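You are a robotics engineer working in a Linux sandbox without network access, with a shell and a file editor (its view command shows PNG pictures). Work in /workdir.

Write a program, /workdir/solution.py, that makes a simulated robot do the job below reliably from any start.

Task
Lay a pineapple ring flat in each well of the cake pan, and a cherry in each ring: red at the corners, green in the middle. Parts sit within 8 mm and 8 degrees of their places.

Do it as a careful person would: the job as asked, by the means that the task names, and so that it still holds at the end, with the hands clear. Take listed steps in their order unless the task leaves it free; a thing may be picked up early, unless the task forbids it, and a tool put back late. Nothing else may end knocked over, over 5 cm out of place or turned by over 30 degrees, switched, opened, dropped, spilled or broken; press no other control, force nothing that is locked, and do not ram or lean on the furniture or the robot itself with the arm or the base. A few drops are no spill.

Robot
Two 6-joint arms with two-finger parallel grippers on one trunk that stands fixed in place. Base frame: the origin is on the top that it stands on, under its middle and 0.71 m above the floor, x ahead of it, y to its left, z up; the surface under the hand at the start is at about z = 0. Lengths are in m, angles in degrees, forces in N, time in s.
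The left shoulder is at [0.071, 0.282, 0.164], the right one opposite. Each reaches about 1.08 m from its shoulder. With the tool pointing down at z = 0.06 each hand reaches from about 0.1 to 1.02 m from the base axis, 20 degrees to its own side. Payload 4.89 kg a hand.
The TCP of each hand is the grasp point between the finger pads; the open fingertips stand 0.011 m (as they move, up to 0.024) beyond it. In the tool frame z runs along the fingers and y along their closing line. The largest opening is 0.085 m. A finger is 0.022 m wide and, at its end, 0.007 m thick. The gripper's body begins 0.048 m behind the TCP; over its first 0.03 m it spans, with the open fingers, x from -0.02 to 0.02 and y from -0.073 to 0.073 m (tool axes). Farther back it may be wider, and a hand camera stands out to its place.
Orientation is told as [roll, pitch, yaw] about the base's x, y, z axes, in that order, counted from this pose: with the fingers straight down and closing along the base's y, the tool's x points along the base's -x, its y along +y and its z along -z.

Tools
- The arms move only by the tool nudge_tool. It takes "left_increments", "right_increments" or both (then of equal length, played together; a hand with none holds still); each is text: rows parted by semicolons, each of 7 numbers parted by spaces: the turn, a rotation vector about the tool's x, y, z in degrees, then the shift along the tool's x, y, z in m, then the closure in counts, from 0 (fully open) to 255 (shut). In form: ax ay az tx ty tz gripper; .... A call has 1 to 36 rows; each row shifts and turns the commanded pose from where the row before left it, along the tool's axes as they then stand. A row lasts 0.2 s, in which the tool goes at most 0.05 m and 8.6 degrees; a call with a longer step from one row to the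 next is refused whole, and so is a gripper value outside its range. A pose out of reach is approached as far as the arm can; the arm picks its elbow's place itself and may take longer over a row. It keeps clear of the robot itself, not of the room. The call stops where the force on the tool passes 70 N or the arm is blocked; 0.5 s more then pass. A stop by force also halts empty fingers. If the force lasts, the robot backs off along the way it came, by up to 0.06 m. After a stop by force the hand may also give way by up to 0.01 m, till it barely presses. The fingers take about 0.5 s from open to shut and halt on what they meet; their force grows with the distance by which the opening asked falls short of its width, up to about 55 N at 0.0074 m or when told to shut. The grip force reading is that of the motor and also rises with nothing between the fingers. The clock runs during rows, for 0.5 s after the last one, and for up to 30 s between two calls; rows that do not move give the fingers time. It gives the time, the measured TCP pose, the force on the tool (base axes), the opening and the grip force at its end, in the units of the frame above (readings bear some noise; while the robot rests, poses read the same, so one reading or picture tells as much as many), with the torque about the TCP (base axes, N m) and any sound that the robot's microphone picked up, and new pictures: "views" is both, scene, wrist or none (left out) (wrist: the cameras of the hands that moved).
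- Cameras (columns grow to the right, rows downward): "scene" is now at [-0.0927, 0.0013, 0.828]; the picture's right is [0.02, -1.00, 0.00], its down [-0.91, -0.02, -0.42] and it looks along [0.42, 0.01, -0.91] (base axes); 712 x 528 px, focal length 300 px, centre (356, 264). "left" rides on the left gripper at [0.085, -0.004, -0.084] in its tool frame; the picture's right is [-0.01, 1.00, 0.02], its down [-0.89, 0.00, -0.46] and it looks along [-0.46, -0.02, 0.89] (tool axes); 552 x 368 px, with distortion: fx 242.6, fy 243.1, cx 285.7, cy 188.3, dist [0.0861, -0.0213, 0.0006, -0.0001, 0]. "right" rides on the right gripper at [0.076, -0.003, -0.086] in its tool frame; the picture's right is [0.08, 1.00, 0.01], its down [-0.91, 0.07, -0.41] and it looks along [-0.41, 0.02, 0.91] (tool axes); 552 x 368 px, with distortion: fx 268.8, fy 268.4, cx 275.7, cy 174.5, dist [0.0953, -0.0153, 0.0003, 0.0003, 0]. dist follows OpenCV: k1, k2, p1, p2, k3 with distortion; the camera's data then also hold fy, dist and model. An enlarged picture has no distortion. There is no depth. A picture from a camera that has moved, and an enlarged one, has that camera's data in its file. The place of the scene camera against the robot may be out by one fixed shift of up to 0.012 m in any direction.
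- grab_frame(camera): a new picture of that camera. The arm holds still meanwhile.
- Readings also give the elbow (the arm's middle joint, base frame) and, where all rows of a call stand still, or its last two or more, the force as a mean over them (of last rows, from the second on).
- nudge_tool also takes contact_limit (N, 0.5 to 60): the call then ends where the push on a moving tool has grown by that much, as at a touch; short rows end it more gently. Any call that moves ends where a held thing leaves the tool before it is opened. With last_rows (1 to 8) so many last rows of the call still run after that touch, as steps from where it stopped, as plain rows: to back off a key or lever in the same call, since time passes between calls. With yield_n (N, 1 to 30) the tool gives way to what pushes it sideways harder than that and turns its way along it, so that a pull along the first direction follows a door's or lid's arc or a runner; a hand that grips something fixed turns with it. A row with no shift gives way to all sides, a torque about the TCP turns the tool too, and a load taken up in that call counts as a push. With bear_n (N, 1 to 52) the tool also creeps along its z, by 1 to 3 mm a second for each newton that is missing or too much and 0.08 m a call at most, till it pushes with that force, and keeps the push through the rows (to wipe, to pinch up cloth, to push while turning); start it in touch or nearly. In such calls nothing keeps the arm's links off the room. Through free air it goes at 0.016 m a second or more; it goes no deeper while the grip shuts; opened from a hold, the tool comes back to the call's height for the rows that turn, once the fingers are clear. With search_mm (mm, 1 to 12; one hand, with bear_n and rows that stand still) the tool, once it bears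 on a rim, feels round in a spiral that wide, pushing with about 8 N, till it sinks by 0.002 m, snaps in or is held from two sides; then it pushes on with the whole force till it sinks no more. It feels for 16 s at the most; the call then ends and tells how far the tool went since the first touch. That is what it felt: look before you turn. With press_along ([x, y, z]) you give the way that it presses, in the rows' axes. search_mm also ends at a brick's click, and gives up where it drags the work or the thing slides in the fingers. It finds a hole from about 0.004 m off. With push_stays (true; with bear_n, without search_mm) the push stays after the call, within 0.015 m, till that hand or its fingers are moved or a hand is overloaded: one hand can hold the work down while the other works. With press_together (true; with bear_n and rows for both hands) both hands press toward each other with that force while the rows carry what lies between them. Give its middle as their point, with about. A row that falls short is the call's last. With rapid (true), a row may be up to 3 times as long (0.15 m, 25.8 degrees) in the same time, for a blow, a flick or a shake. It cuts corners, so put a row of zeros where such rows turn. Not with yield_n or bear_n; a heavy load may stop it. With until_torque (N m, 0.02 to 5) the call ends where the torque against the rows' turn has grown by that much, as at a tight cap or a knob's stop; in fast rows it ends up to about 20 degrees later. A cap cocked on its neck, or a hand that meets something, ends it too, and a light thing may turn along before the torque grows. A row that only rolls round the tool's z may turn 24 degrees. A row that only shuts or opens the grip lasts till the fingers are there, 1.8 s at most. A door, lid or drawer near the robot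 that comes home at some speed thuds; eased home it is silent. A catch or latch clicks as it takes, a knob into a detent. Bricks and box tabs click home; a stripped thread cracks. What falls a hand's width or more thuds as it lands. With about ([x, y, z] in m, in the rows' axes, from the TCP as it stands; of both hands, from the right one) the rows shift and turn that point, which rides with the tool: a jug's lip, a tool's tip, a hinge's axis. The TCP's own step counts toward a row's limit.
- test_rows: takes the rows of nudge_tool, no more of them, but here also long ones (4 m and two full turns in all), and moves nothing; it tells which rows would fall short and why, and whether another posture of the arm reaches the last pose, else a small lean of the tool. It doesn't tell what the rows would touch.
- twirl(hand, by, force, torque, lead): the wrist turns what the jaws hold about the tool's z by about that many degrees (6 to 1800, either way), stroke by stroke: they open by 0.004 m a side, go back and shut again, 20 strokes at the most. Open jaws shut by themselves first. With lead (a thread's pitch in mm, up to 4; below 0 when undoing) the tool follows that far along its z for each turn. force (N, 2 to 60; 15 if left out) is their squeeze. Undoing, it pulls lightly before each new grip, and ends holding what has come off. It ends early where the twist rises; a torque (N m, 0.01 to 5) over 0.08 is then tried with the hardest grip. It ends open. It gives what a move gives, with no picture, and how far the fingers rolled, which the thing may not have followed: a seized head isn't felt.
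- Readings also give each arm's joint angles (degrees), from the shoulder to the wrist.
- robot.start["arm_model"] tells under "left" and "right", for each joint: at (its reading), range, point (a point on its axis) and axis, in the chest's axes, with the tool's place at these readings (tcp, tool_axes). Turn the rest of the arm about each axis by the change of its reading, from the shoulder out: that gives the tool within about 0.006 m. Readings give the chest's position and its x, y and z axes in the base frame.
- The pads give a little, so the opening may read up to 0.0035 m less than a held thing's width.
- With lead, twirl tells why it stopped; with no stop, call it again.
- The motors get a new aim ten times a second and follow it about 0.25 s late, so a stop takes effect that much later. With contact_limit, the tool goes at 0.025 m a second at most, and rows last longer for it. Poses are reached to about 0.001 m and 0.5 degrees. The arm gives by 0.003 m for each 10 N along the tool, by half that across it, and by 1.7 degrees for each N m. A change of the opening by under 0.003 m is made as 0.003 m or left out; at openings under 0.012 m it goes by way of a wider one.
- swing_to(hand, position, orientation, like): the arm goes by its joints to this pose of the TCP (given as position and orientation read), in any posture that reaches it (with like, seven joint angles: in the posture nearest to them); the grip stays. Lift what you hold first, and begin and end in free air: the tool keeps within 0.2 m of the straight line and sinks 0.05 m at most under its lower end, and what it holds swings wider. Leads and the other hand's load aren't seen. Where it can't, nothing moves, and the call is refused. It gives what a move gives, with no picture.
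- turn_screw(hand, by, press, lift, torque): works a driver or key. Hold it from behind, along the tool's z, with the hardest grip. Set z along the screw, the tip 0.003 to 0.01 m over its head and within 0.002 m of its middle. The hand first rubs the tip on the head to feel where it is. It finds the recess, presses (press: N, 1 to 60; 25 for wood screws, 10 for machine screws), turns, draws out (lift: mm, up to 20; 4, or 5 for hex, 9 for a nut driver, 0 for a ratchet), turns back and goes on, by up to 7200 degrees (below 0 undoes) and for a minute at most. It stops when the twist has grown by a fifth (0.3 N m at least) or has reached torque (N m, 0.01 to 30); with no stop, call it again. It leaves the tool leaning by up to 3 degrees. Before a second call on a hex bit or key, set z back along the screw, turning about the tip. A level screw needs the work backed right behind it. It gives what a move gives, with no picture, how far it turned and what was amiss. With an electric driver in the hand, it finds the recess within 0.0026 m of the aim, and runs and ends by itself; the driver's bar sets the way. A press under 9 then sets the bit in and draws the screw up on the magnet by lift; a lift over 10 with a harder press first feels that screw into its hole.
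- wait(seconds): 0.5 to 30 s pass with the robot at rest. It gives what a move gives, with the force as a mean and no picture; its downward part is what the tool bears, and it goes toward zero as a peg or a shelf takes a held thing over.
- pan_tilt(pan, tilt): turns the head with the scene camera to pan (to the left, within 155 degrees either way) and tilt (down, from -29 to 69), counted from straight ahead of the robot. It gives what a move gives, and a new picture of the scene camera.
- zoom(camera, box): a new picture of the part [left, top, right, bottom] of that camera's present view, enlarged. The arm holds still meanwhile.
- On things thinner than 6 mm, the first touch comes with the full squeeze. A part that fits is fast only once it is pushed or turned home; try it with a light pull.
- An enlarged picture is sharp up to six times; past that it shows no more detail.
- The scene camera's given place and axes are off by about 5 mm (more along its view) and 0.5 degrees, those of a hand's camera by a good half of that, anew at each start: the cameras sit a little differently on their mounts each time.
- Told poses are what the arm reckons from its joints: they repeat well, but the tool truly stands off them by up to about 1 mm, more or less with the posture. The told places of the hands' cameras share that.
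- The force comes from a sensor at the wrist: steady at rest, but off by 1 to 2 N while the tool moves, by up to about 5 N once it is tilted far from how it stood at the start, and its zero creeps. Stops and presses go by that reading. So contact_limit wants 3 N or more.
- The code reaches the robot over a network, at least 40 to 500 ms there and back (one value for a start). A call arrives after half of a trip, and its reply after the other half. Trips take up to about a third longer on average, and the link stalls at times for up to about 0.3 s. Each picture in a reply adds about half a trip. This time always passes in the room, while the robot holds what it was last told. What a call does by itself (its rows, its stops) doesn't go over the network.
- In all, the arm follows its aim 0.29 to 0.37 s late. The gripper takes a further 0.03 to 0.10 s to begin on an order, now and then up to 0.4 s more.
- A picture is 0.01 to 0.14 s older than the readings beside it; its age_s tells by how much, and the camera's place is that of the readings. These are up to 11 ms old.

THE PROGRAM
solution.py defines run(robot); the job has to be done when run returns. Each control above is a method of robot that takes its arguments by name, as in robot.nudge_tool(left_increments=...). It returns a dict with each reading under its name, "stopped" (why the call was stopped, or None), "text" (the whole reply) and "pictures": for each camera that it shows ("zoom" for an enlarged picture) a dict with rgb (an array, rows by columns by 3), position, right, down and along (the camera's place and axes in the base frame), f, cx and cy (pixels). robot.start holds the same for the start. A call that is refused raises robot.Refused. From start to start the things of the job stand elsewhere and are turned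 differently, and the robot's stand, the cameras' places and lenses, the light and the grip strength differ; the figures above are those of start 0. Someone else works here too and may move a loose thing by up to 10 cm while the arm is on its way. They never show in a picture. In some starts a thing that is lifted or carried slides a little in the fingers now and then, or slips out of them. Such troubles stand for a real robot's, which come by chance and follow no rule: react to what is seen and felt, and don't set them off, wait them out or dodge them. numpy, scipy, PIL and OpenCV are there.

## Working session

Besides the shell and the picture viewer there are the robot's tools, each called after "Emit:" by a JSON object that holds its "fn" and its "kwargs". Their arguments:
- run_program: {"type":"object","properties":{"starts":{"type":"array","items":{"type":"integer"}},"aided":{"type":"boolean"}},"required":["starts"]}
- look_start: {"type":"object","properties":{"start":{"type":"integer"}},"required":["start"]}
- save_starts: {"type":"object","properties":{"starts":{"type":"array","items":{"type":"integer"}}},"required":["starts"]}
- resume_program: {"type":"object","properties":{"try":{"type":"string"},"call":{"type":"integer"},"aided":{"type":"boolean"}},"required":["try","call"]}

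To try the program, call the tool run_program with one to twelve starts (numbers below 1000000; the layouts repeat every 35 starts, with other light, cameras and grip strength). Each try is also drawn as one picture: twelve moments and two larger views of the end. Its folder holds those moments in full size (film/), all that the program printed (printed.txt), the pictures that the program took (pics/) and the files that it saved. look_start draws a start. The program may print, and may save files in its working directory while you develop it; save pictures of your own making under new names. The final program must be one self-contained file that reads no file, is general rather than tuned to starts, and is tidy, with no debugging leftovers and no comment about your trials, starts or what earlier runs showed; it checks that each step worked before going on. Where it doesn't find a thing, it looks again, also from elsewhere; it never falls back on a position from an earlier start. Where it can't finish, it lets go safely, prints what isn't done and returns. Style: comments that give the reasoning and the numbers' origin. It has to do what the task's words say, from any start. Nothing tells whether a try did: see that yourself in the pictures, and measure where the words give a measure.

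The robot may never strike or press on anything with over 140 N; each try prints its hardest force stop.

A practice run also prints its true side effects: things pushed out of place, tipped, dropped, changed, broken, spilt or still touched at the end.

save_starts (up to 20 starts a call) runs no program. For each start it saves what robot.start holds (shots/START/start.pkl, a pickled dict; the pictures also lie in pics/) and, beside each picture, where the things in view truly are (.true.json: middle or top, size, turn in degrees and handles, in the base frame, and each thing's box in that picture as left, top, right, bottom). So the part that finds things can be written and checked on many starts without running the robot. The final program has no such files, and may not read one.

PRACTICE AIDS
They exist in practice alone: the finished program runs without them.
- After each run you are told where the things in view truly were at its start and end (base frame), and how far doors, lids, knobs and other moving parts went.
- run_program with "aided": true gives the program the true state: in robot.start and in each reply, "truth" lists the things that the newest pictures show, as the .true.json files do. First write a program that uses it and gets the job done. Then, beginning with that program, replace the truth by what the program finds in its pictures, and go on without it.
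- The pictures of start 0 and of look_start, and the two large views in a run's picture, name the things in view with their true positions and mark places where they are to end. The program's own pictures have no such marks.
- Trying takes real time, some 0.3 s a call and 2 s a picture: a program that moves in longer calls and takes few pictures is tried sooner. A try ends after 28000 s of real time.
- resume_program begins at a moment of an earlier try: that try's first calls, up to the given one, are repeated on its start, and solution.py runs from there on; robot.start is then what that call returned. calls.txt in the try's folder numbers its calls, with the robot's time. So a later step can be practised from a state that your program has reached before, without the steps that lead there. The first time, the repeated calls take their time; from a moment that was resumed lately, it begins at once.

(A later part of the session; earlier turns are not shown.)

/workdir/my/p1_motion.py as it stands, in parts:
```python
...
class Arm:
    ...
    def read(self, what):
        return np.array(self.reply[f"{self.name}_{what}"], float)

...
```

```bash
cd /workdir/runs && grep -E "TROUBLE|PLAN|FALLEN|CENTRED|STOP|stock|inspect|^        ring|laid" 024_start8/dbg.txt | cut -c1-190 | head -150
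```

```text
  55.3   STOP stopped in row 14 (right hand): the force on the tool changed by as much as was asked; the commanded pose now lies on the row's line, as far along as the tool got
  84.8   STOP stopped in row 19 (left hand): the force on the tool changed by as much as was asked; the commanded pose now lies on the row's line, as far along as the tool got
  87.1 stock depth 26.3 pan [269.7, -122.7, 22.5] yaw82.6 pitch88.7 err [-1.3, 0.3, -0.5] [0.61, 0.67, 0.475] 
        ring [338.2, 126.3, 2.6] r27.1 h13.1 tilt0.0 s0.87 err [-0.8, -0.7, -0.4] ttilt 0 seat None 
        ring [372.9, 210.1, 2.6] r27.3 h13.1 tilt0.0 s0.92 err [-1.1, 0.1, -0.4] ttilt 0 seat None 
        ring [179.7, 191.0, 3.5] r26.6 h13.1 tilt0.0 s0.91 err [-1.3, -1.0, 0.5] ttilt 0 seat None 
        ring [294.2, 242.3, 2.7] r27.2 h13.1 tilt0.0 s0.89 err [-0.8, -0.7, -0.3] ttilt 0 seat None 
        ring [258.7, 158.3, 4.3] r26.8 h13.1 tilt0.0 s0.86 err [-1.3, -0.7, 1.3] ttilt 0 seat None 
        ring [214.8, 274.6, 2.7] r27.1 h13.1 tilt0.0 s0.95 err [-1.2, -1.4, -0.3] ttilt 0 seat None 
  87.1 PLAN ring well 0 left take [0.338, 0.126, 0.067, 0.0, 0.0] lay [0.0, 0.0] aside 0.0 clr 10.0 tests 13
 112.7   STOP stopped in row 14 (left hand): the force on the tool changed by as much as was asked; the commanded pose now lies on the row's line, as far along as the tool got
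 127.2   STOP DROP injected: the held thing left the tool
 127.2 TROUBLE in check pic 18 a pineapple ring slipped out
 127.2 TROUBLE in lay pic 18 a pineapple ring slipped out
 183.2 inspect pic 27 
        ring [316.1, -125.2, 4.9] r26.8 h11.5 tilt0.0 s0.99 err [-0.9, -0.2, 1.9] ttilt 0 seat 2
 183.2 stock depth 25.8 pan [269.9, -122.5, 22.5] yaw82.4 pitch88.7 err [-1.1, 0.5, -0.5] [0.613, 0.67, 0.472] 
        ring [316.1, -125.2, 4.9] r26.8 h11.5 tilt0.0 s0.99 err [-0.9, -0.2, 1.9] ttilt 0 seat 2 
        ring [373.0, 210.4, 3.4] r27.4 h11.5 tilt0.0 s0.91 err [-1.0, 0.4, 0.4] ttilt 0 seat None 
        ring [179.5, 191.3, 4.2] r26.7 h11.5 tilt0.0 s0.87 err [-1.5, -0.7, 1.2] ttilt 0 seat None 
        ring [294.2, 242.5, 3.9] r27.2 h11.5 tilt0.0 s0.87 err [-0.8, -0.5, 0.9] ttilt 0 seat None 
        ring [258.6, 158.4, 5.1] r26.7 h11.5 tilt0.0 s0.86 err [-1.4, -0.6, 2.1] ttilt 0 seat None 
        ring [215.2, 274.5, 4.8] r27.2 h11.5 tilt0.0 s0.89 err [-0.8, -1.5, 1.8] ttilt 0 seat None 
 183.2 PLAN ring well 0 left take [0.259, 0.158, 0.07, 0.0, 0.0] lay [0.0, 0.0] aside 0.0 clr 10.0 tests 21
 210.4   STOP stopped in row 15 (left hand): the force on the tool changed by as much as was asked; the commanded pose now lies on the row's line, as far along as the tool got
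 227.0   STOP DROP injected: the held thing left the tool
 227.0 TROUBLE in check pic 31 a pineapple ring slipped out
 227.0 TROUBLE in lay pic 31 a pineapple ring slipped out
 282.0 inspect pic 40 
        ring [305.4, -127.0, 16.7] r26.9 h11.5 tilt0.0 s0.99 err [-0.6, -0.0, 1.7] ttilt 0 seat None
 282.0 FALLEN
 282.0 stock depth 25.8 pan [269.9, -122.4, 22.5] yaw82.4 pitch88.7 err [-1.1, 0.6, -0.5] [0.607, 0.673, 0.475] 
        ring [305.4, -127.0, 16.7] r26.9 h11.5 tilt0.0 s0.99 err [-0.6, -0.0, 1.7] ttilt 0 seat None 
        ring [372.9, 210.1, 2.9] r27.3 h11.5 tilt0.0 s0.91 err [-1.1, 0.1, -0.1] ttilt 0 seat None 
        ring [294.2, 242.3, 3.6] r27.2 h11.5 tilt0.0 s0.85 err [-0.8, -0.7, 0.6] ttilt 0 seat None 
        ring [179.6, 191.6, 3.7] r26.7 h11.5 tilt0.0 s0.89 err [-1.4, -0.4, 0.7] ttilt 0 seat None 
        ring [215.0, 274.6, 4.0] r27.1 h11.5 tilt0.0 s0.92 err [-1.0, -1.4, 1.0] ttilt 0 seat None 
 303.8 PLAN ring well 0 right take [0.31, -0.128, 0.082, 165.0, 10.0] lay [150.0, 10.0] aside -8.0 clr 4.5 tests 30
 316.2   STOP stopped in row 10 (right hand): the force on the tool changed by as much as was asked; the commanded pose now lies on the row's line, as far along as the tool got
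 341.3 TROUBLE in grip pic 42 the fingers found no pineapple ring
 398.5 inspect pic 51 
        ring [305.4, -130.8, 16.6] r27.0 h11.5 tilt0.0 s0.99 err [-0.6, 0.2, 1.6] ttilt 0 seat None
 398.5 FALLEN
 398.5 stock depth 25.8 pan [269.5, -122.9, 22.5] yaw82.2 pitch88.7 err [-0.5, 0.1, -0.5] [0.607, 0.673, 0.472] 
        ring [305.4, -130.8, 16.6] r27.0 h11.5 tilt0.0 s0.99 err [-0.6, 0.2, 1.6] ttilt 0 seat None 
        ring [373.0, 210.0, 3.8] r27.2 h11.5 tilt0.0 s0.84 err [-1.0, 0.0, 0.8] ttilt 0 seat None 
        ring [179.9, 191.2, 3.9] r26.7 h11.5 tilt0.0 s0.90 err [-1.1, -0.8, 0.9] ttilt 0 seat None 
        ring [294.6, 242.4, 3.7] r27.3 h11.5 tilt0.0 s0.85 err [-0.4, -0.6, 0.7] ttilt 0 seat None 
        ring [215.0, 274.9, 3.5] r26.9 h11.5 tilt0.0 s0.86 err [-1.0, -1.1, 0.5] ttilt 0 seat None 
 422.9 PLAN ring well 0 right take [0.313, -0.129, 0.081, 15.0, 0.0] lay [15.0, 0.0] aside 8.0 clr 4.5 tests 38
 432.3   STOP stopped in row 11 (right hand): the force on the tool changed by as much as was asked; the commanded pose now lies on the row's line, as far along as the tool got
 447.1 TROUBLE in check pic 54 a pineapple ring slipped out
 447.1 PLAN ring well 0 right take [0.305, -0.131, 0.081, -105.0, 10.0] lay [-105.0, 10.0] aside -3.0 clr 10.0 tests 40
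 456.6   STOP stopped in row 9 (right hand): the force on the tool changed by as much as was asked; the commanded pose now lies on the row's line, as far along as the tool got
 486.7 TROUBLE in grip pic 56 the fingers found no pineapple ring
 542.6 inspect pic 65 
        ring [328.3, -133.6, 16.6] r27.0 h11.5 tilt0.0 s0.99 err [-0.7, 0.4, 1.6] ttilt 0 seat None
 542.6 FALLEN
 542.6 stock depth 25.8 pan [289.1, -124.5, 22.5] yaw83.6 pitch88.7 err [-0.9, 0.5, -0.5] [0.61, 0.676, 0.475] 
        ring [328.3, -133.6, 16.6] r27.0 h11.5 tilt0.0 s0.99 err [-0.7, 0.4, 1.6] ttilt 0 seat None 
        ring [373.1, 210.2, 3.6] r27.4 h11.5 tilt0.0 s0.87 err [-0.9, 0.2, 0.6] ttilt 0 seat None 
        ring [179.7, 191.1, 4.3] r26.7 h11.5 tilt0.0 s0.87 err [-1.3, -0.9, 1.3] ttilt 0 seat None 
        ring [294.3, 242.2, 3.7] r27.3 h11.5 tilt0.0 s0.84 err [-0.7, -0.8, 0.7] ttilt 0 seat None 
        ring [215.3, 274.5, 4.6] r27.1 h11.5 tilt0.0 s0.83 err [-0.7, -1.5, 1.6] ttilt 0 seat None 
 564.4 PLAN ring well 0 right take [0.331, -0.131, 0.081, 45.0, 0.0] lay [45.0, 0.0] aside 4.0 clr 4.5 tests 48
 573.5   STOP stopped in row 10 (right hand): the force on the tool changed by as much as was asked; the commanded pose now lies on the row's line, as far along as the tool got
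 593.8 TROUBLE in check pic 68 a pineapple ring slipped out
 593.8 PLAN ring well 0 right take [0.329, -0.133, 0.083, -135.0, 20.0] lay [-75.0, 20.0] aside -8.0 clr 4.5 tests 50
 605.5   STOP stopped in row 11 (right hand): the force on the tool changed by as much as was asked; the commanded pose now lies on the row's line, as far along as the tool got
 623.1   STOP stopped in row 3 (right hand): the held thing left the tool; the commanded pose is now the measured one
 625.1 TROUBLE in check pic 72 a pineapple ring slipped out
 625.1 PLAN ring well 0 right take [0.331, -0.131, 0.081, 45.0, 0.0] lay [45.0, 0.0] aside 4.0 clr 4.5 tests 52
 636.8   STOP stopped in row 12 (right hand): the force on the tool changed by as much as was asked; the commanded pose now lies on the row's line, as far along as the tool got
 651.5 TROUBLE in check pic 75 a pineapple ring slipped out
 651.5 PLAN ring well 0 right take [0.33, -0.134, 0.083, 180.0, 20.0] lay [165.0, 20.0] aside -8.0 clr 4.5 tests 54
 661.3   STOP stopped in row 9 (right hand): the force on the tool changed by as much as was asked; the commanded pose now lies on the row's line, as far along as the tool got
 686.5 TROUBLE in grip pic 77 the fingers found no pineapple ring
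 743.0 inspect pic 86 
        ring [331.3, -133.2, 16.5] r27.0 h11.5 tilt0.0 s1.00 err [-0.7, 0.8, 1.5] ttilt 0 seat None
 743.0 FALLEN
 743.0 stock depth 25.8 pan [287.9, -124.0, 22.5] yaw83.7 pitch88.7 err [-1.1, 1.0, -0.5] [0.607, 0.673, 0.472] 
        ring [331.3, -133.2, 16.5] r27.0 h11.5 tilt0.0 s1.00 err [-0.7, 0.8, 1.5] ttilt 0 seat None 
        ring [372.8, 210.3, 3.0] r27.3 h11.5 tilt0.0 s0.92 err [-1.2, 0.3, 0.0] ttilt 0 seat None 
        ring [294.3, 242.5, 3.8] r27.2 h11.5 tilt0.0 s0.86 err [-0.7, -0.5, 0.8] ttilt 0 seat None 
        ring [179.6, 191.5, 3.9] r26.7 h11.5 tilt0.0 s0.84 err [-1.4, -0.5, 0.9] ttilt 0 seat None 
        ring [215.1, 274.6, 4.0] r27.1 h11.5 tilt0.0 s0.87 err [-0.9, -1.4, 1.0] ttilt 0 seat None 
 769.8 PLAN ring well 0 right take [0.331, -0.132, 0.083, -90.0, 20.0] lay [-75.0, 20.0] aside -8.0 clr 4.5 tests 62
 780.2   STOP stopped in row 12 (right hand): the force on the tool changed by as much as was asked; the commanded pose now lies on the row's line, as far along as the tool got
 793.8 TROUBLE in check pic 89 a pineapple ring slipped out
 799.3 PLAN ring well 0 left take [0.18, 0.191, 0.069, -75.0, 10.0] lay [-75.0, 10.0] aside -3.0 clr 10.0 tests 65
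 809.6   STOP stopped in row 14 (left hand): the force on the tool changed by as much as was asked; the commanded pose now lies on the row's line, as far along as the tool got
 823.5   STOP DROP injected: the held thing left the tool
 823.5 TROUBLE in check pic 93 a pineapple ring slipped out
 823.5 TROUBLE in lay pic 93 a pineapple ring slipped out
 878.2 inspect pic 102 
        ring [330.7, -132.0, 16.5] r27.0 h11.5 tilt0.0 s0.78 err [-1.3, -0.0, 1.5] ttilt 0 seat None 
        ring [295.3, -148.4, 29.9] r27.1 h11.5 tilt0.0 s1.00 err [-0.7, 0.6, 0.9] ttilt 0 seat None
 878.2 FALLEN
 878.2 stock depth 25.8 pan [287.9, -124.1, 22.5] yaw83.6 pitch88.7 err [-1.1, 0.9, -0.5] [0.607, 0.676, 0.472] 
        ring [330.7, -132.0, 16.5] r27.0 h11.5 tilt0.0 s0.78 err [-1.3, -0.0, 1.5] ttilt 0 seat None 
        ring [295.3, -148.4, 29.9] r27.1 h11.5 tilt0.0 s1.00 err [-0.7, 0.6, 0.9] ttilt 0 seat None 
        ring [372.5, 210.0, 3.2] r27.2 h11.5 tilt0.0 s0.89 err [-1.5, -0.0, 0.2] ttilt 0 seat None 
        ring [293.9, 242.1, 3.8] r27.2 h11.5 tilt0.0 s0.86 err [-0.1, -0.9, 0.8] ttilt 0 seat None 
        ring [214.7, 274.4, 3.6] r27.0 h11.5 tilt0.0 s0.86 err [-0.3, -0.6, 0.6] ttilt 0 seat None 
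 902.2 PLAN ring well 0 right take [0.295, -0.148, 0.094, 0.0, 0.0] lay [0.0, 0.0] aside 0.0 clr 10.0 tests 74
 932.4   STOP stopped in row 12 (right hand): the force on the tool changed by as much as was asked; the commanded pose now lies on the row's line, as far along as the tool got
 938.7   laid ring [325.7, -215.8, 2.5] r27.1 h11.5 tilt0.0 s1.00 err [-0.3, 0.2, -0.5] ttilt 0 off 4.2 seat 0
 943.2 PLAN ring well 1 left take [0.373, 0.21, 0.068, -75.0, 10.0] lay [-75.0, 10.0] aside -3.0 clr 10.0 tests 78
 954.5   STOP stopped in row 15 (left hand): the force on the tool changed by as much as was asked; the commanded pose now lies on the row's line, as far along as the tool got
 982.1   laid ring [233.4, -207.6, 2.5] r27.1 h11.5 tilt0.0 s1.00 err [-0.6, 0.4, -0.5] ttilt 0 off 0.6 seat 1
 982.1 PLAN ring well 2 left take [0.294, 0.242, 0.069, -105.0, 20.0] lay [-105.0, 20.0] aside -6.0 clr 10.0 tests 81
 992.1   STOP stopped in row 14 (left hand): the force on the tool changed by as much as was asked; the commanded pose now lies on the row's line, as far along as the tool got
1019.3 TROUBLE in find_again pic 120 a pineapple ring is not where it was
1019.3 TROUBLE in lay pic 120 a pineapple ring is not where it was
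1071.5 inspect pic 129 
        ring [332.0, -129.9, 28.2] r27.2 h11.5 tilt0.0 s0.98 err [-1.0, 0.1, 1.2] ttilt 0 seat None 
        ring [233.2, -206.8, 4.4] r26.8 h11.5 tilt0.0 s0.95 err [-0.8, 1.2, 1.4] ttilt 0 seat 1 
        ring [324.6, -214.7, 5.3] r26.9 h11.5 tilt0.0 s1.00 err [-1.4, 1.3, 2.3] ttilt 0 seat 0
1071.5 FALLEN
1071.5 stock depth 25.8 pan [287.9, -124.1, 22.5] yaw83.6 pitch88.7 err [-1.1, 0.9, -0.5] [0.61, 0.676, 0.472] 
        ring [332.0, -129.9, 28.2] r27.2 h11.5 tilt0.0 s0.98 err [-1.0, 0.1, 1.2] ttilt 0 seat None 
        ring [233.2, -206.8, 4.4] r26.8 h11.5 tilt0.0 s0.95 err [-0.8, 1.2, 1.4] ttilt 0 seat 1 
        ring [324.6, -214.7, 5.3] r26.9 h11.5 tilt0.0 s1.00 err [-1.4, 1.3, 2.3] ttilt 0 seat 0 
        ring [214.7, 274.6, 3.5] r27.1 h11.5 tilt0.0 s0.84 err [-0.3, -0.4, 0.5] ttilt 0 seat None 
1071.5 PLAN ring well 2 left take [0.214, 0.271, 0.069, -105.0, 30.0] lay [-105.0, 30.0] aside -6.0 clr 10.0 tests 89
1101.8   STOP stopped in row 14 (left hand): the force on the tool changed by as much as was asked; the commanded pose now lies on the row's line, as far along as the tool got
1116.2   STOP DROP injected: the held thing left the tool
1116.2 TROUBLE in check pic 133 a pineapple ring slipped out
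1116.2 TROUBLE in lay pic 133 a pineapple ring slipped out
1170.7 inspect pic 142 
        ring [324.7, -214.8, 5.1] r26.9 h11.5 tilt0.0 s1.00 err [-1.3, 1.2, 2.1] ttilt 0 seat 0 
        ring [332.0, -130.0, 28.6] r27.2 h11.5 tilt0.0 s0.98 err [-1.0, 0.0, 1.6] ttilt 0 seat None 
        ring [233.4, -206.4, 5.6] r26.7 h11.5 tilt0.0 s0.94 err [-0.6, 1.6, 2.6] ttilt 0 seat 1
1170.7 FALLEN
1170.7 stock depth 25.8 pan [288.0, -124.1, 22.5] yaw83.6 pitch88.7 err [-1.0, 0.9, -0.5] [0.61, 0.673, 0.469] 
        ring [324.7, -214.8, 5.1] r26.9 h11.5 tilt0.0 s1.00 err [-1.3, 1.2, 2.1] ttilt 0 seat 0 
        ring [332.0, -130.0, 28.6] r27.2 h11.5 tilt0.0 s0.98 err [-1.0, 0.0, 1.6] ttilt 0 seat None 
        ring [233.4, -206.4, 5.6] r26.7 h11.5 tilt0.0 s0.94 err [-0.6, 1.6, 2.6] ttilt 0 seat 1 
        ring [215.7, 47.2, 13.7] r27.0 h11.5 tilt0.0 s0.69 err [-0.3, -2.8, -2.3] ttilt 52 seat None 
1170.7 PLAN ring well 2 left take [0.216, 0.047, 0.078, -45.0, 0.0] lay [-45.0, 0.0] aside 0.0 clr 10.0 tests 97
1199.3 TROUBLE in find_again pic 144 a pineapple ring is not where it was
1255.2 inspect pic 153 
        ring [324.8, -215.0, 4.6] r26.9 h11.5 tilt0.0 s1.00 err [-1.2, 1.0, 1.6] ttilt 0 seat 0 
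        ring [332.1, -130.0, 28.3] r27.2 h11.5 tilt0.0 s0.98 err [-0.9, -0.0, 1.3] ttilt 0 seat None 
        ring [233.4, -206.6, 5.0] r26.8 h11.5 tilt0.0 s0.93 err [-0.6, 1.4, 2.0] ttilt 0 seat 1
1255.2 FALLEN
1255.2 stock depth 25.8 pan [288.0, -124.2, 22.5] yaw83.6 pitch88.7 err [-1.0, 0.8, -0.5] [0.604, 0.673, 0.475] 
        ring [324.8, -215.0, 4.6] r26.9 h11.5 tilt0.0 s1.00 err [-1.2, 1.0, 1.6] ttilt 0 seat 0 
        ring [332.1, -130.0, 28.3] r27.2 h11.5 tilt0.0 s0.98 err [-0.9, -0.0, 1.3] ttilt 0 seat None 
        ring [233.4, -206.6, 5.0] r26.8 h11.5 tilt0.0 s0.93 err [-0.6, 1.4, 2.0] ttilt 0 seat 1 
```

```bash
cd /workdir/runs && grep -E "TROUBLE|PLAN|FALLEN |CENTRED|DROP|inspect|seat None|laid" 024_start15/dbg.txt | grep -vE "^        (red|green)" | grep -vE "ring \[[-0-9., ]*, [0-9]\.[0-9]\] .*seat None" | cut -c1-150 | head -70
```

```text
  94.9 PLAN ring well 0 left take [0.352, 0.161, 0.064, -30.0, 0.0] lay [-30.0, 0.0] aside 0.0 clr 10.0 tests 13
 138.6   STOP DROP injected: the held thing left the tool
 138.6 TROUBLE in check pic 18 a pineapple ring slipped out
 138.6 TROUBLE in lay pic 18 a pineapple ring slipped out
 198.3 inspect pic 27
 198.3 FALLEN ring [281.6, -17.8, 14.7] r28.0 h11.7 tilt33.3 s0.73 err [0.6, 0.2, -2.3] ttilt 33
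        ring [281.6, -17.8, 14.7] r28.0 h11.7 tilt33.3 s0.73 err [0.6, 0.2, -2.3] ttilt 33 seat None
 246.3 CENTRED ring [281.6, -17.8, 14.7] r28.0 h11.7 tilt33.3 s0.73 err [-11.4, -10.8, 9.7] ttilt 0 -> ring [293.1, -7.0, 4.6] r27.9 h11.7 tilt0.0 s1.
 251.2 PLAN ring well 0 left take [0.266, 0.152, 0.065, -75.0, 0.0] lay [-75.0, 0.0] aside 0.0 clr 10.0 tests 24
 290.6   laid ring [184.5, -184.4, 4.4] r28.1 h11.8 tilt0.0 s1.00 err [0.5, -0.4, -0.6] ttilt 0 off 0.7 seat 0
 290.6 PLAN ring well 1 left take [0.342, 0.249, 0.067, -30.0, 10.0] lay [-30.0, 10.0] aside -3.0 clr 10.0 tests 27
 314.6   STOP DROP injected: the held thing left the tool
 314.6 TROUBLE in check pic 39 a pineapple ring slipped out
 314.6 TROUBLE in lay pic 39 a pineapple ring slipped out
 372.2 inspect pic 48 
 372.2 PLAN ring well 1 left take [0.288, 0.119, 0.068, -90.0, 0.0] lay [-105.0, 0.0] aside 0.0 clr 10.0 tests 35
 437.7   laid ring [134.8, -107.9, 4.5] r28.3 h11.8 tilt0.0 s1.00 err [-0.2, -0.9, -0.5] ttilt 0 off 1.8 seat 1
 437.7 PLAN ring well 2 left take [0.438, 0.171, 0.066, -105.0, 0.0] lay [-105.0, 0.0] aside 0.0 clr 10.0 tests 38
 461.2   STOP DROP injected: the held thing left the tool
 461.2 TROUBLE in check pic 58 a pineapple ring slipped out
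 461.2 TROUBLE in lay pic 58 a pineapple ring slipped out
 522.2 inspect pic 67 
        ring [304.2, -12.5, 25.9] r27.8 h11.8 tilt18.0 s0.99 err [-1.8, -0.5, 1.9] ttilt 19 seat None
        ring [304.2, -12.5, 25.9] r27.8 h11.8 tilt18.0 s0.99 err [-1.8, -0.5, 1.9] ttilt 19 seat None 
 548.5 PLAN ring well 2 right take [0.304, -0.012, 0.09, -30.0, 0.0] lay [-30.0, 0.0] aside 0.0 clr 10.0 tests 47
 565.9 TROUBLE in check pic 70 a pineapple ring slipped out
 565.9 PLAN ring well 2 right take [0.304, -0.012, 0.09, 150.0, 0.0] lay [165.0, 0.0] aside 0.0 clr 10.0 tests 49
 602.2 TROUBLE in check pic 73 a pineapple ring slipped out
 602.2 PLAN ring well 2 right take [0.304, -0.012, 0.09, 165.0, 10.0] lay [165.0, 10.0] aside -3.0 clr 10.0 tests 51
 605.5 TROUBLE in find_again pic 74 a pineapple ring is not where it was
 663.1 inspect pic 83 
        ring [307.5, 5.1, 19.4] r27.8 h11.8 tilt0.0 s0.95 err [-1.5, 0.1, 2.4] ttilt 0 seat None 
 663.1 FALLEN ring [280.0, 12.0, 22.3] r28.0 h11.8 tilt55.8 s0.66 err [-24.0, -2.0, 17.3] ttilt 0
        ring [307.5, 5.1, 19.4] r27.8 h11.8 tilt0.0 s0.95 err [-1.5, 0.1, 2.4] ttilt 0 seat None 
        ring [280.0, 12.0, 22.3] r28.0 h11.8 tilt55.8 s0.66 err [-24.0, -2.0, 17.3] ttilt 0 seat None
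 697.0 TROUBLE in find_again pic 84 a pineapple ring is not where it was
 697.0 TROUBLE in centre_ring pic 84 a pineapple ring is not where it was
 751.6 inspect pic 93 
        ring [307.3, 5.0, 19.5] r27.9 h11.8 tilt0.0 s0.96 err [-1.7, 0.0, 2.5] ttilt 0 seat None 
        ring [307.3, 5.0, 19.5] r27.9 h11.8 tilt0.0 s0.96 err [-1.7, 0.0, 2.5] ttilt 0 seat None 
 751.6 PLAN ring well 2 left take [0.305, 0.009, 0.085, -60.0, 10.0] lay [-60.0, 10.0] aside -8.0 clr 4.5 tests 65
 801.7 TROUBLE in check pic 96 a pineapple ring slipped out
 801.7 PLAN ring well 2 left take [0.307, 0.005, 0.085, 105.0, 20.0] lay [90.0, 20.0] aside -6.0 clr 4.5 tests 67
 853.0 TROUBLE in find_again pic 102 a pineapple ring is not where it was
 853.0 TROUBLE in lay pic 102 a pineapple ring is not where it was
 909.9 inspect pic 111 
        ring [306.4, 5.0, 19.2] r27.9 h11.8 tilt0.0 s0.95 err [-1.6, 0.0, 2.2] ttilt 0 seat None 
        ring [306.4, 5.0, 19.2] r27.9 h11.8 tilt0.0 s0.95 err [-1.6, 0.0, 2.2] ttilt 0 seat None 
 909.9 PLAN ring well 2 left take [0.305, 0.01, 0.084, -75.0, 10.0] lay [-75.0, 10.0] aside -8.0 clr 4.5 tests 75
 953.1 TROUBLE in check pic 114 a pineapple ring slipped out
 953.1 PLAN ring well 2 left take [0.306, 0.005, 0.084, 30.0, 10.0] lay [30.0, 10.0] aside -3.0 clr 10.0 tests 77
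 969.6 TROUBLE in check pic 117 a pineapple ring slipped out
 969.6 PLAN ring well 2 left take [0.304, 0.013, 0.083, 105.0, 0.0] lay [75.0, 0.0] aside 8.0 clr 4.5 tests 79
 994.2 TROUBLE in check pic 120 a pineapple ring slipped out
 994.2 PLAN ring well 2 left take [0.257, 0.238, 0.067, -30.0, 10.0] lay [-30.0, 10.0] aside -3.0 clr 10.0 tests 81
1030.6   laid ring [277.4, -111.8, 4.4] r28.1 h11.8 tilt0.0 s1.00 err [0.4, -0.8, -0.6] ttilt 0 off 0.6 seat 2
1030.6 PLAN ring well 3 left take [0.427, 0.258, 0.066, -75.0, 10.0] lay [-75.0, 10.0] aside -3.0 clr 10.0 tests 84
1072.6   laid ring [225.4, -34.5, 4.5] r28.1 h11.8 tilt0.0 s1.00 err [0.4, -0.5, -0.5] ttilt 0 off 0.6 seat 3
1129.6 inspect pic 141 
        ring [302.9, 7.5, 19.2] r27.9 h11.8 tilt0.0 s0.97 err [-1.1, -0.5, 2.2] ttilt 0 seat None 
        ring [302.9, 7.5, 19.2] r27.9 h11.8 tilt0.0 s0.97 err [-1.1, -0.5, 2.2] ttilt 0 seat None 
1208.8 inspect pic 150 
        ring [302.9, 7.5, 19.6] r27.8 h11.8 tilt0.0 s0.94 err [-1.1, -0.5, 2.6] ttilt 0 seat None 
        ring [302.9, 7.5, 19.6] r27.8 h11.8 tilt0.0 s0.94 err [-1.1, -0.5, 2.6] ttilt 0 seat None 
1287.5 inspect pic 159 
        ring [303.0, 7.7, 19.4] r27.9 h11.8 tilt0.0 s0.95 err [-1.0, -0.3, 2.4] ttilt 0 seat None 
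        ring [303.0, 7.7, 19.4] r27.9 h11.8 tilt0.0 s0.95 err [-1.0, -0.3, 2.4] ttilt 0 seat None 
1313.8 PLAN red well 1 right take [0.251, -0.335, 0.079, 45.0, 20.0] lay [45.0, 20.0] aside -9.3 clr 10.0 tests 103
1343.3   STOP DROP injected: the held thing left the tool
1346.2 TROUBLE in check pic 164 a red cherry slipped out
```

```bash
cd /workdir/runs && for s in 5 12; do echo == $s; grep -E "TROUBLE|FALLEN |CENTRED|DROP" 024_start$s/dbg.txt | cut -c1-170 | head -50; done
```

```text
== 5
 196.3   STOP DROP injected: the held thing left the tool
 196.3 TROUBLE in check pic 30 a pineapple ring slipped out
 196.3 TROUBLE in lay pic 30 a pineapple ring slipped out
 272.9 TROUBLE in find_again pic 41 a pineapple ring is not where it was
 348.6 TROUBLE in find_again pic 52 a pineapple ring is not where it was
 459.2 TROUBLE in lay pic 67 a pineapple ring did not come to lie in its place
 540.4 CENTRED ring [355.0, -41.1, 3.2] r27.1 h11.6 tilt0.0 s1.00 err [5.0, -4.1, 1.2] ttilt 0 -> ring [350.9, -36.4, 1.5] r27.3 h11.6 tilt0.0 s1.00 err [0.9, 0.6, -0.5] 
 563.2   STOP DROP injected: the held thing left the tool
 563.2 TROUBLE in check pic 82 a pineapple ring slipped out
 563.2 TROUBLE in lay pic 82 a pineapple ring slipped out
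 658.5   STOP DROP injected: the held thing left the tool
 658.5 TROUBLE in check pic 95 a pineapple ring slipped out
 658.5 TROUBLE in lay pic 95 a pineapple ring slipped out
 900.5   STOP DROP injected: the held thing left the tool
 900.5 TROUBLE in check pic 126 a red cherry slipped out
 900.5 TROUBLE in lay pic 126 a red cherry slipped out
 993.1 CENTRED ring [342.9, 88.7, 3.1] r27.0 h11.6 tilt0.0 s1.00 err [2.9, -0.3, 1.1] ttilt 0 -> ring [341.4, 89.8, 1.5] r27.5 h11.6 tilt0.0 s1.00 err [1.4, 0.8, -0.5] tt
1028.2 TROUBLE in lay pic 142 something is in the way of a red cherry
1456.7 TROUBLE in check pic 193 a red cherry slipped out
== 12
 181.5   STOP DROP injected: the held thing left the tool
 181.5 TROUBLE in check pic 24 a pineapple ring slipped out
 181.5 TROUBLE in lay pic 24 a pineapple ring slipped out
 279.1 CENTRED ring [358.6, -13.8, 5.0] r31.2 h13.6 tilt0.0 s1.00 err [0.6, 6.2, 1.0] ttilt 0 -> ring [358.5, -19.9, 2.8] r31.6 h13.6 tilt0.0 s1.00 err [0.5, 0.1, -1.2] t
 355.6   STOP DROP injected: the held thing left the tool
 355.6 TROUBLE in check pic 45 a pineapple ring slipped out
 355.6 TROUBLE in lay pic 45 a pineapple ring slipped out
 578.9   STOP DROP injected: the held thing left the tool
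 578.9 TROUBLE in check pic 73 a pineapple ring slipped out
 578.9 TROUBLE in lay pic 73 a pineapple ring slipped out
 665.7 TROUBLE in find_again pic 83 a pineapple ring is not where it was
 754.1 TROUBLE in find_again pic 93 a pineapple ring is not where it was
 842.0 TROUBLE in find_again pic 103 a pineapple ring is not where it was
 929.3 TROUBLE in find_again pic 113 a pineapple ring is not where it was
1019.8 TROUBLE in find_again pic 123 a pineapple ring is not where it was
1079.9 FALLEN ring [304.0, 289.9, 15.0] r31.7 h13.6 tilt34.5 s0.83 err [1.0, 1.9, -1.0] ttilt 39
1133.8   STOP DROP injected: the held thing left the tool
1133.8 TROUBLE in check pic 136 a pineapple ring slipped out
1133.8 TROUBLE in lay pic 136 a pineapple ring slipped out
1193.2 FALLEN ring [354.6, 260.8, 33.3] r31.7 h13.6 tilt5.0 s0.98 err [1.6, -0.2, -0.7] ttilt 7 ring [302.0, 290.2, 12.8] r31.7 h13.6 tilt34.1 s0.80 err [1.0, 2.2, -3.2] 
1261.1 TROUBLE in grip pic 147 the fingers found no pineapple ring
1322.0 FALLEN ring [300.3, 290.2, 15.0] r31.7 h13.6 tilt33.4 s0.84 err [0.3, 2.2, -0.0] ttilt 38
1395.3 TROUBLE in lay pic 162 a pineapple ring did not come to lie in its place
1504.9 TROUBLE in check pic 175 a pineapple ring slipped out
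1504.9 TROUBLE in lay pic 175 a pineapple ring slipped out
1564.8 FALLEN ring [309.8, 254.3, 33.9] r31.7 h13.7 tilt2.4 s0.95 err [0.8, 0.3, -0.1] ttilt 180
1687.9 TROUBLE in lay pic 196 a red cherry did not come to lie in its place
```

```bash
cd /workdir/runs && awk '$1>195 && $1<460' 024_start5/dbg.txt | cut -c1-200 | grep -v "pan s" | head -40; grep -A14 "^ 25[0-9].* stock" 024_start5/dbg.txt | cut -c1-150 | head -8;  echo; echo ==12; grep -A8 "^ 6[34][0-9].* stock" 024_start12/dbg.txt | cut -c1-150; awk '$1>630 && $1<760' 024_start12/dbg.txt | cut -c1-200 | grep -v "pan s"
```

```text
 196.3   STOP DROP injected: the held thing left the tool
 196.3 TROUBLE in check pic 30 a pineapple ring slipped out
 196.3 TROUBLE in lay pic 30 a pineapple ring slipped out
 249.7 inspect pic 39 
 249.7 stock depth 26.2 pan [315.6, -8.5, 21.9] yaw51.1 pitch89.4 err [-0.4, 0.5, -0.1] [0.532, 0.673, 0.547] 
 249.7 PLAN ring well 2 left take [0.316, 0.173, 0.079, -60.0, 0.0] lay [-60.0, 0.0] aside 0.0 clr 10.0 tests 27
 270.9   seen pic 40 ring [316.9, 170.2, 14.1] r27.1 h11.6 tilt0.0 s0.59 err [0.9, -0.8, 1.1] ttilt 42
 272.9 TROUBLE in find_again pic 41 a pineapple ring is not where it was
 326.1 inspect pic 50 
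 326.1 stock depth 26.2 pan [315.6, -8.5, 21.9] yaw51.1 pitch89.4 err [-0.4, 0.5, -0.1] [0.532, 0.676, 0.547] 
 326.1 PLAN ring well 2 left take [0.315, 0.173, 0.078, 135.0, 10.0] lay [105.0, 10.0] aside -3.0 clr 10.0 tests 34
 346.6   seen pic 51 ring [317.0, 170.4, 12.3] r27.1 h11.6 tilt1.7 s0.47 err [1.0, -0.6, -0.7] ttilt 42
 348.6 TROUBLE in find_again pic 52 a pineapple ring is not where it was
 405.5 inspect pic 61 
 405.5 stock depth 26.2 pan [315.6, -8.4, 21.9] yaw51.1 pitch89.4 err [-0.4, 0.6, -0.1] [0.529, 0.913, 0.55] 
 405.5 PLAN ring well 2 left take [0.316, 0.172, 0.077, -45.0, 0.0] lay [-45.0, 0.0] aside 0.0 clr 10.0 tests 41
 426.5   seen pic 62 ring [315.5, 171.8, 13.0] r27.3 h11.6 tilt42.1 s0.98 err [-0.5, 0.8, 0.0] ttilt 42
 428.3   seen pic 63 ring [315.5, 171.8, 13.0] r27.3 h11.6 tilt42.1 s0.97 err [-0.5, 0.8, 0.0] ttilt 42
 433.4   touch None F [-0.2 -0.1  0.8] miss [0.1, -0.2, -0.4] lean 0.0 depth 26.2
 442.2   grip 0.0536 2.4 [-0.4 -0.2  0.3] ['55.1:0.0', '54.5:0.1', '53.8:0.1', '53.1:2.4']
 444.4   held pic 64 ring [314.6, 172.0, 60.8] r27.3 h11.6 tilt44.1 s0.95 err [-1.4, 0.0, 0.8] ttilt 42 in hand [1.1, -0.1, 16.7] F 2.2
 447.6   held pic 65 ring [351.5, -35.7, 66.3] r27.3 h11.6 tilt44.3 s0.93 err [-1.5, 1.3, 0.3] ttilt 42 in hand [1.4, -0.0, 16.4] F 2.2
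 449.4   held pic 66 ring [350.2, -36.8, 53.3] r27.3 h11.6 tilt44.0 s0.95 err [-0.8, 1.2, 0.3] ttilt 42 in hand [1.6, 0.0, 16.2] F 1.9
 454.5   touch None F [-0.4  0.2  0.5] miss [-0.1, -0.4, -0.2] lean 0.0 depth 26.2
 459.2   seen pic 67 ring [355.7, -41.5, 1.5] r27.2 h11.6 tilt0.0 s1.00 err [0.7, 0.5, -0.5] ttilt 0
 459.2 TROUBLE in lay pic 67 a pineapple ring did not come to lie in its place

==12
 638.3 stock depth 30.5 pan [309.8, 84.3, 26.5] yaw87.9 pitch103.5 err [-0.2, 0.3, -0.5] [0.556, 0.7, 0.658] 
        ring [361.7, 82.0, 5.2] r31.3 h13.6 tilt0.0 s0.99 err [-0.3, -0.0, 1.2] ttilt 0 seat 2 
        ring [357.1, -19.4, 4.9] r31.3 h13.6 tilt0.0 s0.99 err [-0.9, 0.6, 0.9] ttilt 0 seat 0 
        ring [259.4, 85.7, 6.1] r31.0 h13.6 tilt0.0 s0.98 err [0.4, 0.7, 2.1] ttilt 0 seat 3 
        ring [253.4, -16.2, 5.1] r31.3 h13.6 tilt0.0 s0.97 err [-0.6, 0.8, 1.1] ttilt 0 seat 1 
        ring [441.3, 483.3, 4.8] r31.5 h13.6 tilt0.0 s1.00 err [1.3, 0.3, 1.8] ttilt 0 seat None 
        ring [304.7, 288.7, -6.5] r32.0 h13.6 tilt0.0 s0.62 err [1.7, 0.7, -22.5] ttilt 39 seat None 
        red [362.0, -242.9, 6.8] r10.5 h19.9 tilt0.0 s0.98 err [0.0, 0.1, -0.2] ttilt 0 seat None 
        red [323.2, -319.8, 7.5] r10.5 h19.9 tilt0.0 s0.99 err [0.2, 0.2, 0.5] ttilt 0 seat None 
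 638.3 inspect pic 82 
 638.3 stock depth 30.5 pan [309.8, 84.3, 26.5] yaw87.9 pitch103.5 err [-0.2, 0.3, -0.5] [0.556, 0.7, 0.658] 
 658.9 PLAN ring well 5 left take [0.305, 0.289, 0.055, 90.0, 0.0] lay [90.0, 0.0] aside 0.0 clr 10.0 tests 55
 665.7 TROUBLE in find_again pic 83 a pineapple ring is not where it was
 726.2 inspect pic 92 
 726.2 stock depth 30.5 pan [309.8, 84.4, 26.5] yaw87.9 pitch103.5 err [-0.2, 0.4, -0.5] [0.553, 0.694, 0.658] 
 747.2 PLAN ring well 5 left take [0.305, 0.289, 0.057, -90.0, 10.0] lay [-90.0, 10.0] aside -3.0 clr 10.0 tests 63
 754.1 TROUBLE in find_again pic 93 a pineapple ring is not where it was
```

```bash
cd /workdir/runs && cat 024_start5/printed.txt; python3 - <<'E'
import re
L=open('/workdir/runs/024_start5/dbg.txt').read().split('\n')
t=0
for l in L:
    m=re.match(r'\s*([0-9.]+) ',l)
    if m and not l.startswith('        '): t=float(m.group(1))
    if 895<t<1460 and ('red' in l or 'stock' in l or 'CENTRED' in l) and 'seen' not in l and 'held' not in l: print(l[:140])
E
echo; for d in 019 022 023 024; do for f in ${d}_*/dbg.txt; do echo -n "$f "; grep stock $f | sed -E 's/.*\] (\[[^]]*\]) *$/\1/' | sort | uniq | awk -F'[][, ]+' '{a[NR]=$2;b[NR]=$3;c[NR]=$4} END{mi=9;ma=0;for(i in b){if(b[i]<mi)mi=b[i];if(b[i]>ma)ma=b[i]}; mia=9;maa=0;for(i in a){if(a[i]<mia)mia=a[i];if(a[i]>maa)maa=a[i]}; printf "%s-%s %s-%s\n", mia,maa,mi,ma}'; done; done | sed 's/\/dbg.txt//' | column -c 200
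```

```text
Looking again: a pineapple ring slipped out
Looking again: a pineapple ring is not where it was
Looking again: a pineapple ring is not where it was
Looking again: a pineapple ring did not come to lie in its place
Looking again: a pineapple ring slipped out
Looking again: a pineapple ring slipped out
Looking again: a red cherry slipped out
Looking again: something is in the way of a red cherry
Looking again: a red cherry is missing
Looking again: a red cherry is missing
Looking again: a red cherry is missing
Done: each well holds its ring and its cherry.
 900.5 TROUBLE in check pic 126 a red cherry slipped out
 900.5 TROUBLE in lay pic 126 a red cherry slipped out
        red [334.0, -102.7, 31.3] r9.4 h17.0 tilt0.0 s0.92 err [-1.0, 1.3, 0.3] ttilt 0 seat None 
        red [343.1, 90.0, 6.5] r10.4 h17.0 tilt0.0 s0.89 err [0.1, -0.0, 1.5] ttilt 0 seat None
 955.8 stock depth 26.2 pan [315.6, -8.4, 21.9] yaw51.1 pitch89.4 err [-0.4, 0.6, -0.1] [0.529, 0.919, 0.55] 
        red [334.0, -102.7, 31.3] r9.4 h17.0 tilt0.0 s0.92 err [-1.0, 1.3, 0.3] ttilt 0 seat None 
        red [343.1, 90.0, 6.5] r10.4 h17.0 tilt0.0 s0.89 err [0.1, -0.0, 1.5] ttilt 0 seat None 
        red [325.5, -328.9, 3.4] r8.9 h17.0 tilt0.0 s1.00 err [1.5, 0.1, -1.6] ttilt 0 seat None 
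        red [253.0, -336.4, 4.4] r8.9 h17.0 tilt0.0 s1.00 err [1.0, 0.6, -0.6] ttilt 0 seat None 
 993.1 CENTRED ring [342.9, 88.7, 3.1] r27.0 h11.6 tilt0.0 s1.00 err [2.9, -0.3, 1.1] ttilt 0 -> ring [341.4, 89.8, 1.5] r27.5 h11.6 tilt0.0
 993.1 PLAN red well 5 right take [0.334, -0.102, 0.106, 0.0, 0.0] lay [0.0, 0.0] aside 0.0 clr 10.0 tests 86
1028.2 TROUBLE in lay pic 142 something is in the way of a red cherry
        red [339.9, 89.5, 4.2] r9.6 h17.0 tilt0.0 s0.00 err [0.9, 0.5, -0.8] ttilt 0 seat 5
1094.4 stock depth 26.2 pan [315.5, -8.4, 21.9] yaw51.1 pitch89.4 err [-0.5, 0.6, -0.1] [0.532, 0.676, 0.547] 
        red [339.9, 89.5, 4.2] r9.6 h17.0 tilt0.0 s0.00 err [0.9, 0.5, -0.8] ttilt 0 seat 5 
        red [325.5, -328.7, 3.9] r9.0 h17.0 tilt0.0 s1.00 err [1.5, 0.3, -1.1] ttilt 0 seat None 
        red [252.9, -336.8, 3.0] r9.0 h17.0 tilt0.0 s1.00 err [0.9, 0.2, -2.0] ttilt 0 seat None 
1115.5 PLAN red well 4 right take [0.326, -0.329, 0.078, 0.0, 0.0] lay [0.0, 0.0] aside 0.0 clr 10.0 tests 96
1172.2   laid red [410.4, 34.4, 4.2] r9.6 h17.0 tilt0.0 s0.00 err [1.4, -0.6, -0.8] ttilt 0 off 3.3 seat 4
1172.2 PLAN red well 1 right take [0.254, -0.336, 0.079, 45.0, 20.0] lay [45.0, 20.0] aside -9.2 clr 10.0 tests 99
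1223.7   laid red [225.8, -50.5, 4.2] r9.6 h17.0 tilt0.0 s0.00 err [-1.2, -0.5, -0.8] ttilt 0 off 1.1 seat 1
        red [409.0, 34.3, 4.2] r9.6 h17.0 tilt0.0 s0.00 err [-0.0, -0.7, -0.8] ttilt 0 seat 4 
        red [340.1, 89.6, 4.2] r9.6 h17.0 tilt0.0 s0.00 err [1.1, 0.6, -0.8] ttilt 0 seat 5 
        red [225.0, -50.5, 4.2] r9.6 h17.0 tilt0.0 s0.00 err [-2.0, -0.5, -0.8] ttilt 0 seat 1
1275.8 stock depth 26.1 pan [315.4, -8.5, 21.9] yaw51.1 pitch89.4 err [-0.6, 0.5, -0.1] [0.529, 0.937, 0.55] 
        red [409.0, 34.3, 4.2] r9.6 h17.0 tilt0.0 s0.00 err [-0.0, -0.7, -0.8] ttilt 0 seat 4 
        red [340.1, 89.6, 4.2] r9.6 h17.0 tilt0.0 s0.00 err [1.1, 0.6, -0.8] ttilt 0 seat 5 
        red [225.0, -50.5, 4.2] r9.6 h17.0 tilt0.0 s0.00 err [-2.0, -0.5, -0.8] ttilt 0 seat 1 
        red [409.0, 34.3, 4.2] r9.6 h17.0 tilt0.0 s0.00 err [0.0, -0.7, -0.8] ttilt 0 seat 4 
        red [340.1, 89.5, 4.2] r9.6 h17.0 tilt0.0 s0.00 err [1.1, 0.5, -0.8] ttilt 0 seat 5 
        red [225.2, -50.5, 4.2] r9.6 h17.0 tilt0.0 s0.00 err [-1.8, -0.5, -0.8] ttilt 0 seat 1
1346.5 stock depth 26.1 pan [315.6, -8.4, 21.9] yaw51.1 pitch89.4 err [-0.4, 0.6, -0.1] [0.529, 0.91, 0.55] 
        red [409.0, 34.3, 4.2] r9.6 h17.0 tilt0.0 s0.00 err [0.0, -0.7, -0.8] ttilt 0 seat 4 
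        red [340.1, 89.5, 4.2] r9.6 h17.0 tilt0.0 s0.00 err [1.1, 0.5, -0.8] ttilt 0 seat 5 
        red [225.2, -50.5, 4.2] r9.6 h17.0 tilt0.0 s0.00 err [-1.8, -0.5, -0.8] ttilt 0 seat 1 
        red [409.1, 34.3, 4.2] r9.6 h17.0 tilt0.0 s0.00 err [0.1, -0.7, -0.8] ttilt 0 seat 4 
        red [340.1, 89.6, 4.2] r9.6 h17.0 tilt0.0 s0.00 err [1.1, 0.6, -0.8] ttilt 0 seat 5 
        red [225.1, -50.5, 4.2] r9.6 h17.0 tilt0.0 s0.00 err [-1.9, -0.5, -0.8] ttilt 0 seat 1 
        red [334.0, -102.6, 31.7] r9.3 h17.0 tilt0.0 s0.86 err [-1.0, 0.4, 0.7] ttilt 0 seat None
1414.2 stock depth 26.1 pan [315.5, -8.5, 21.9] yaw51.1 pitch89.4 err [-0.5, 0.5, -0.1] [0.532, 0.676, 0.547] 
        red [409.1, 34.3, 4.2] r9.6 h17.0 tilt0.0 s0.00 err [0.1, -0.7, -0.8] ttilt 0 seat 4 
        red [340.1, 89.6, 4.2] r9.6 h17.0 tilt0.0 s0.00 err [1.1, 0.6, -0.8] ttilt 0 seat 5 
        red [225.1, -50.5, 4.2] r9.6 h17.0 tilt0.0 s0.00 err [-1.9, -0.5, -0.8] ttilt 0 seat 1 
        red [334.0, -102.6, 31.7] r9.3 h17.0 tilt0.0 s0.86 err [-1.0, 0.4, 0.7] ttilt 0 seat None 
1434.5 PLAN red well 0 right take [0.334, -0.103, 0.106, -90.0, 0.0] lay [-90.0, 0.0] aside 0.0 clr 10.0 tests 118
1456.7 TROUBLE in check pic 193 a red cherry slipped out
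1456.7 PLAN red well 0 right take [0.334, -0.103, 0.106, 90.0, 0.0] lay [90.0, 0.0] aside 0.0 clr 10.0 tests 120
bash: column: command not found
```

```bash
cd /workdir/runs && python3 - <<'E'
import re,glob
for f in sorted(glob.glob('0[12][92-4]_*/dbg.txt')):
    E=[eval(m) for m in re.findall(r'stock depth.*\] (\[[^\]]*\]) *\n',open(f).read())]
    if E: print(f[:-8],E[0],'' if len(E)<2 else [ (min(c),max(c)) for c in zip(*E) if max(c)-min(c)>.02])
E
cat /workdir/my/fl.py | head -40
```

```text
019_start141 [0.616, 0.682, 0.493] []
019_start144 [0.547, 0.664, 0.556] []
019_start145 [0.538, 0.676, 0.538] []
019_start146 [0.55, 0.712, 0.49] []
019_start148 [0.607, 0.676, 0.469] []
019_start150 [0.724, 0.55, 0.49] 
019_start151 [0.712, 0.688, 0.484] []
019_start152 [0.556, 0.703, 0.667] 
019_start153 [0.628, 0.694, 0.475] []
019_start154 [0.547, 0.694, 0.481] []
019_start155 [0.616, 0.688, 0.52] []
019_start156 [0.604, 0.55, 0.628] 
022_start144 [0.547, 0.664, 0.556] 
022_start146 [0.55, 0.712, 0.49] 
022_start153 [0.628, 0.694, 0.475] []
022_start157 [0.664, 0.742, 0.544] 
022_start158 [0.589, 0.724, 0.574] []
022_start160 [0.565, 0.598, 0.67] 
022_start161 [0.556, 0.754, 0.679] []
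022_start162 [0.61, 0.571, 0.49] [(0.49, 0.646)]
022_start163 [0.718, 0.55, 0.487] []
022_start164 [0.559, 0.592, 0.526] 
023_start142 [0.55, 0.637, 0.514] 
023_start165 [0.715, 0.754, 0.499] 
023_start166 [0.559, 0.7, 0.565] []
023_start167 [0.574, 0.727, 0.634] []
023_start168 [0.652, 0.757, 0.592] 
023_start169 [0.619, 0.7, 0.46] 
023_start170 [0.628, 0.586, 0.604] []
023_start171 [0.721, 0.55, 0.511] [(0.55, 0.742)]
023_start172 [0.766, 0.55, 0.499] []
023_start173 [0.673, 0.718, 0.676] 
023_start174 [0.598, 0.55, 0.625] []
023_start3 [0.592, 0.64, 0.469] 
024_start1 [0.619, 0.691, 0.487] []
024_start10 [0.73, 0.55, 0.487] []
024_start12 [0.553, 0.697, 0.655] []
024_start15 [0.619, 0.691, 0.502] []
024_start4 [0.55, 0.667, 0.556] []
024_start5 [0.535, 0.676, 0.55] [(0.673, 0.937)]
024_start6 [0.553, 0.715, 0.484] []
024_start8 [0.61, 0.67, 0.475] []
from lib import *
def surveys(d):
    D,get=run_views(d); two=[i for i,r in enumerate(D['log']) if len(r['pictures'])==2]
    starts=[i for i in two if i-1 not in two]
    for i in starts:
        if i+4 not in two: continue
        far=[get(k,h) for k in range(i,i+5) for h in ('left','right')]; close=[get(k) for k in range(i+5,min(i+9,len(D['log'])))]
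        T={}
        for k in range(i,min(i+9,len(D['log']))):
            for t in D['log'][k]['truth']: T[t['name'],tuple(np.round(t['centre'],2))]=t
        T=list(T.values()); p=[t for t in T if 'pan' in t['name']][0]
        pan=Pan([*p['centre'][:2],D['pan'][2],p['yaw'],*D['pan'][4:]]); depth=p['size'][2]-.0045
        like=Part('ring',[0,0,pan.top-depth+RING_HEIGHT*depth/2,RING*pan.pitch,RING_HEIGHT*depth])
        yield i,far,close,[t for t in T if 'ring' in t['name']],pan,like
def test(d,only=None):
    for i,far,close,T,pan,like in surveys(d):
        if only and not any(i<=k<i+10 for k in only): continue
        known=[p for p in gather_parts(close,like,*near(pan.centre,.23),pan) if pan.outside(p.place)<.01]+[p for p in gather_parts(far,like,*TABLE_AREA,pan) if pan.outside(p.place)>0 and p.foot<like.foot+.016]
        def e(p):
            t=min(T,key=lambda t:np.linalg.norm(p.place-t['centre'])); return '%.0fmm t%.0f/%d s%.2f'%(1e3*np.linalg.norm(p.place-t['centre']),p.tilt,t['tilt'],p.support)
        miss=[t for t in T if all(np.linalg.norm(p.place-t['centre'])>.008 for p in known)]
        print(d,i,'known',len(known)); print('    missing',[(t['centre'],t['tilt']) for t in miss])
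        ref=np.median([x for p in known for v in far if (x:=p.tint_in(v))]); print('    ref %.2f'%ref)
        for name,V,area in (('far',far,TABLE_AREA),):
            t0=time.time(); F=gather_fallen(V,like,known,*area,pan); print('    ',name,'%.0fs'%(time.time()-t0),[e(p)+' c%.2f T%.2f n%d g%.0f'%(p.score,np.median([x for v in V if (x:=p.tint_in(v))] or [0])/ref,sum(p.outline(v,pan)[3].sum() for v in V),1e3*pan.gap(p.outline(V[0])[1]).min()) for p in F if p.support>.5],flush=True)
if __name__=='__main__':
    for d,o in [('018_start5',[95]),('018_start6',[22,40,55,86,100]),('018_start10',[22,38,82]),('022_start153',[0])][int(sys.argv[1])::2]: test(d,o)
```

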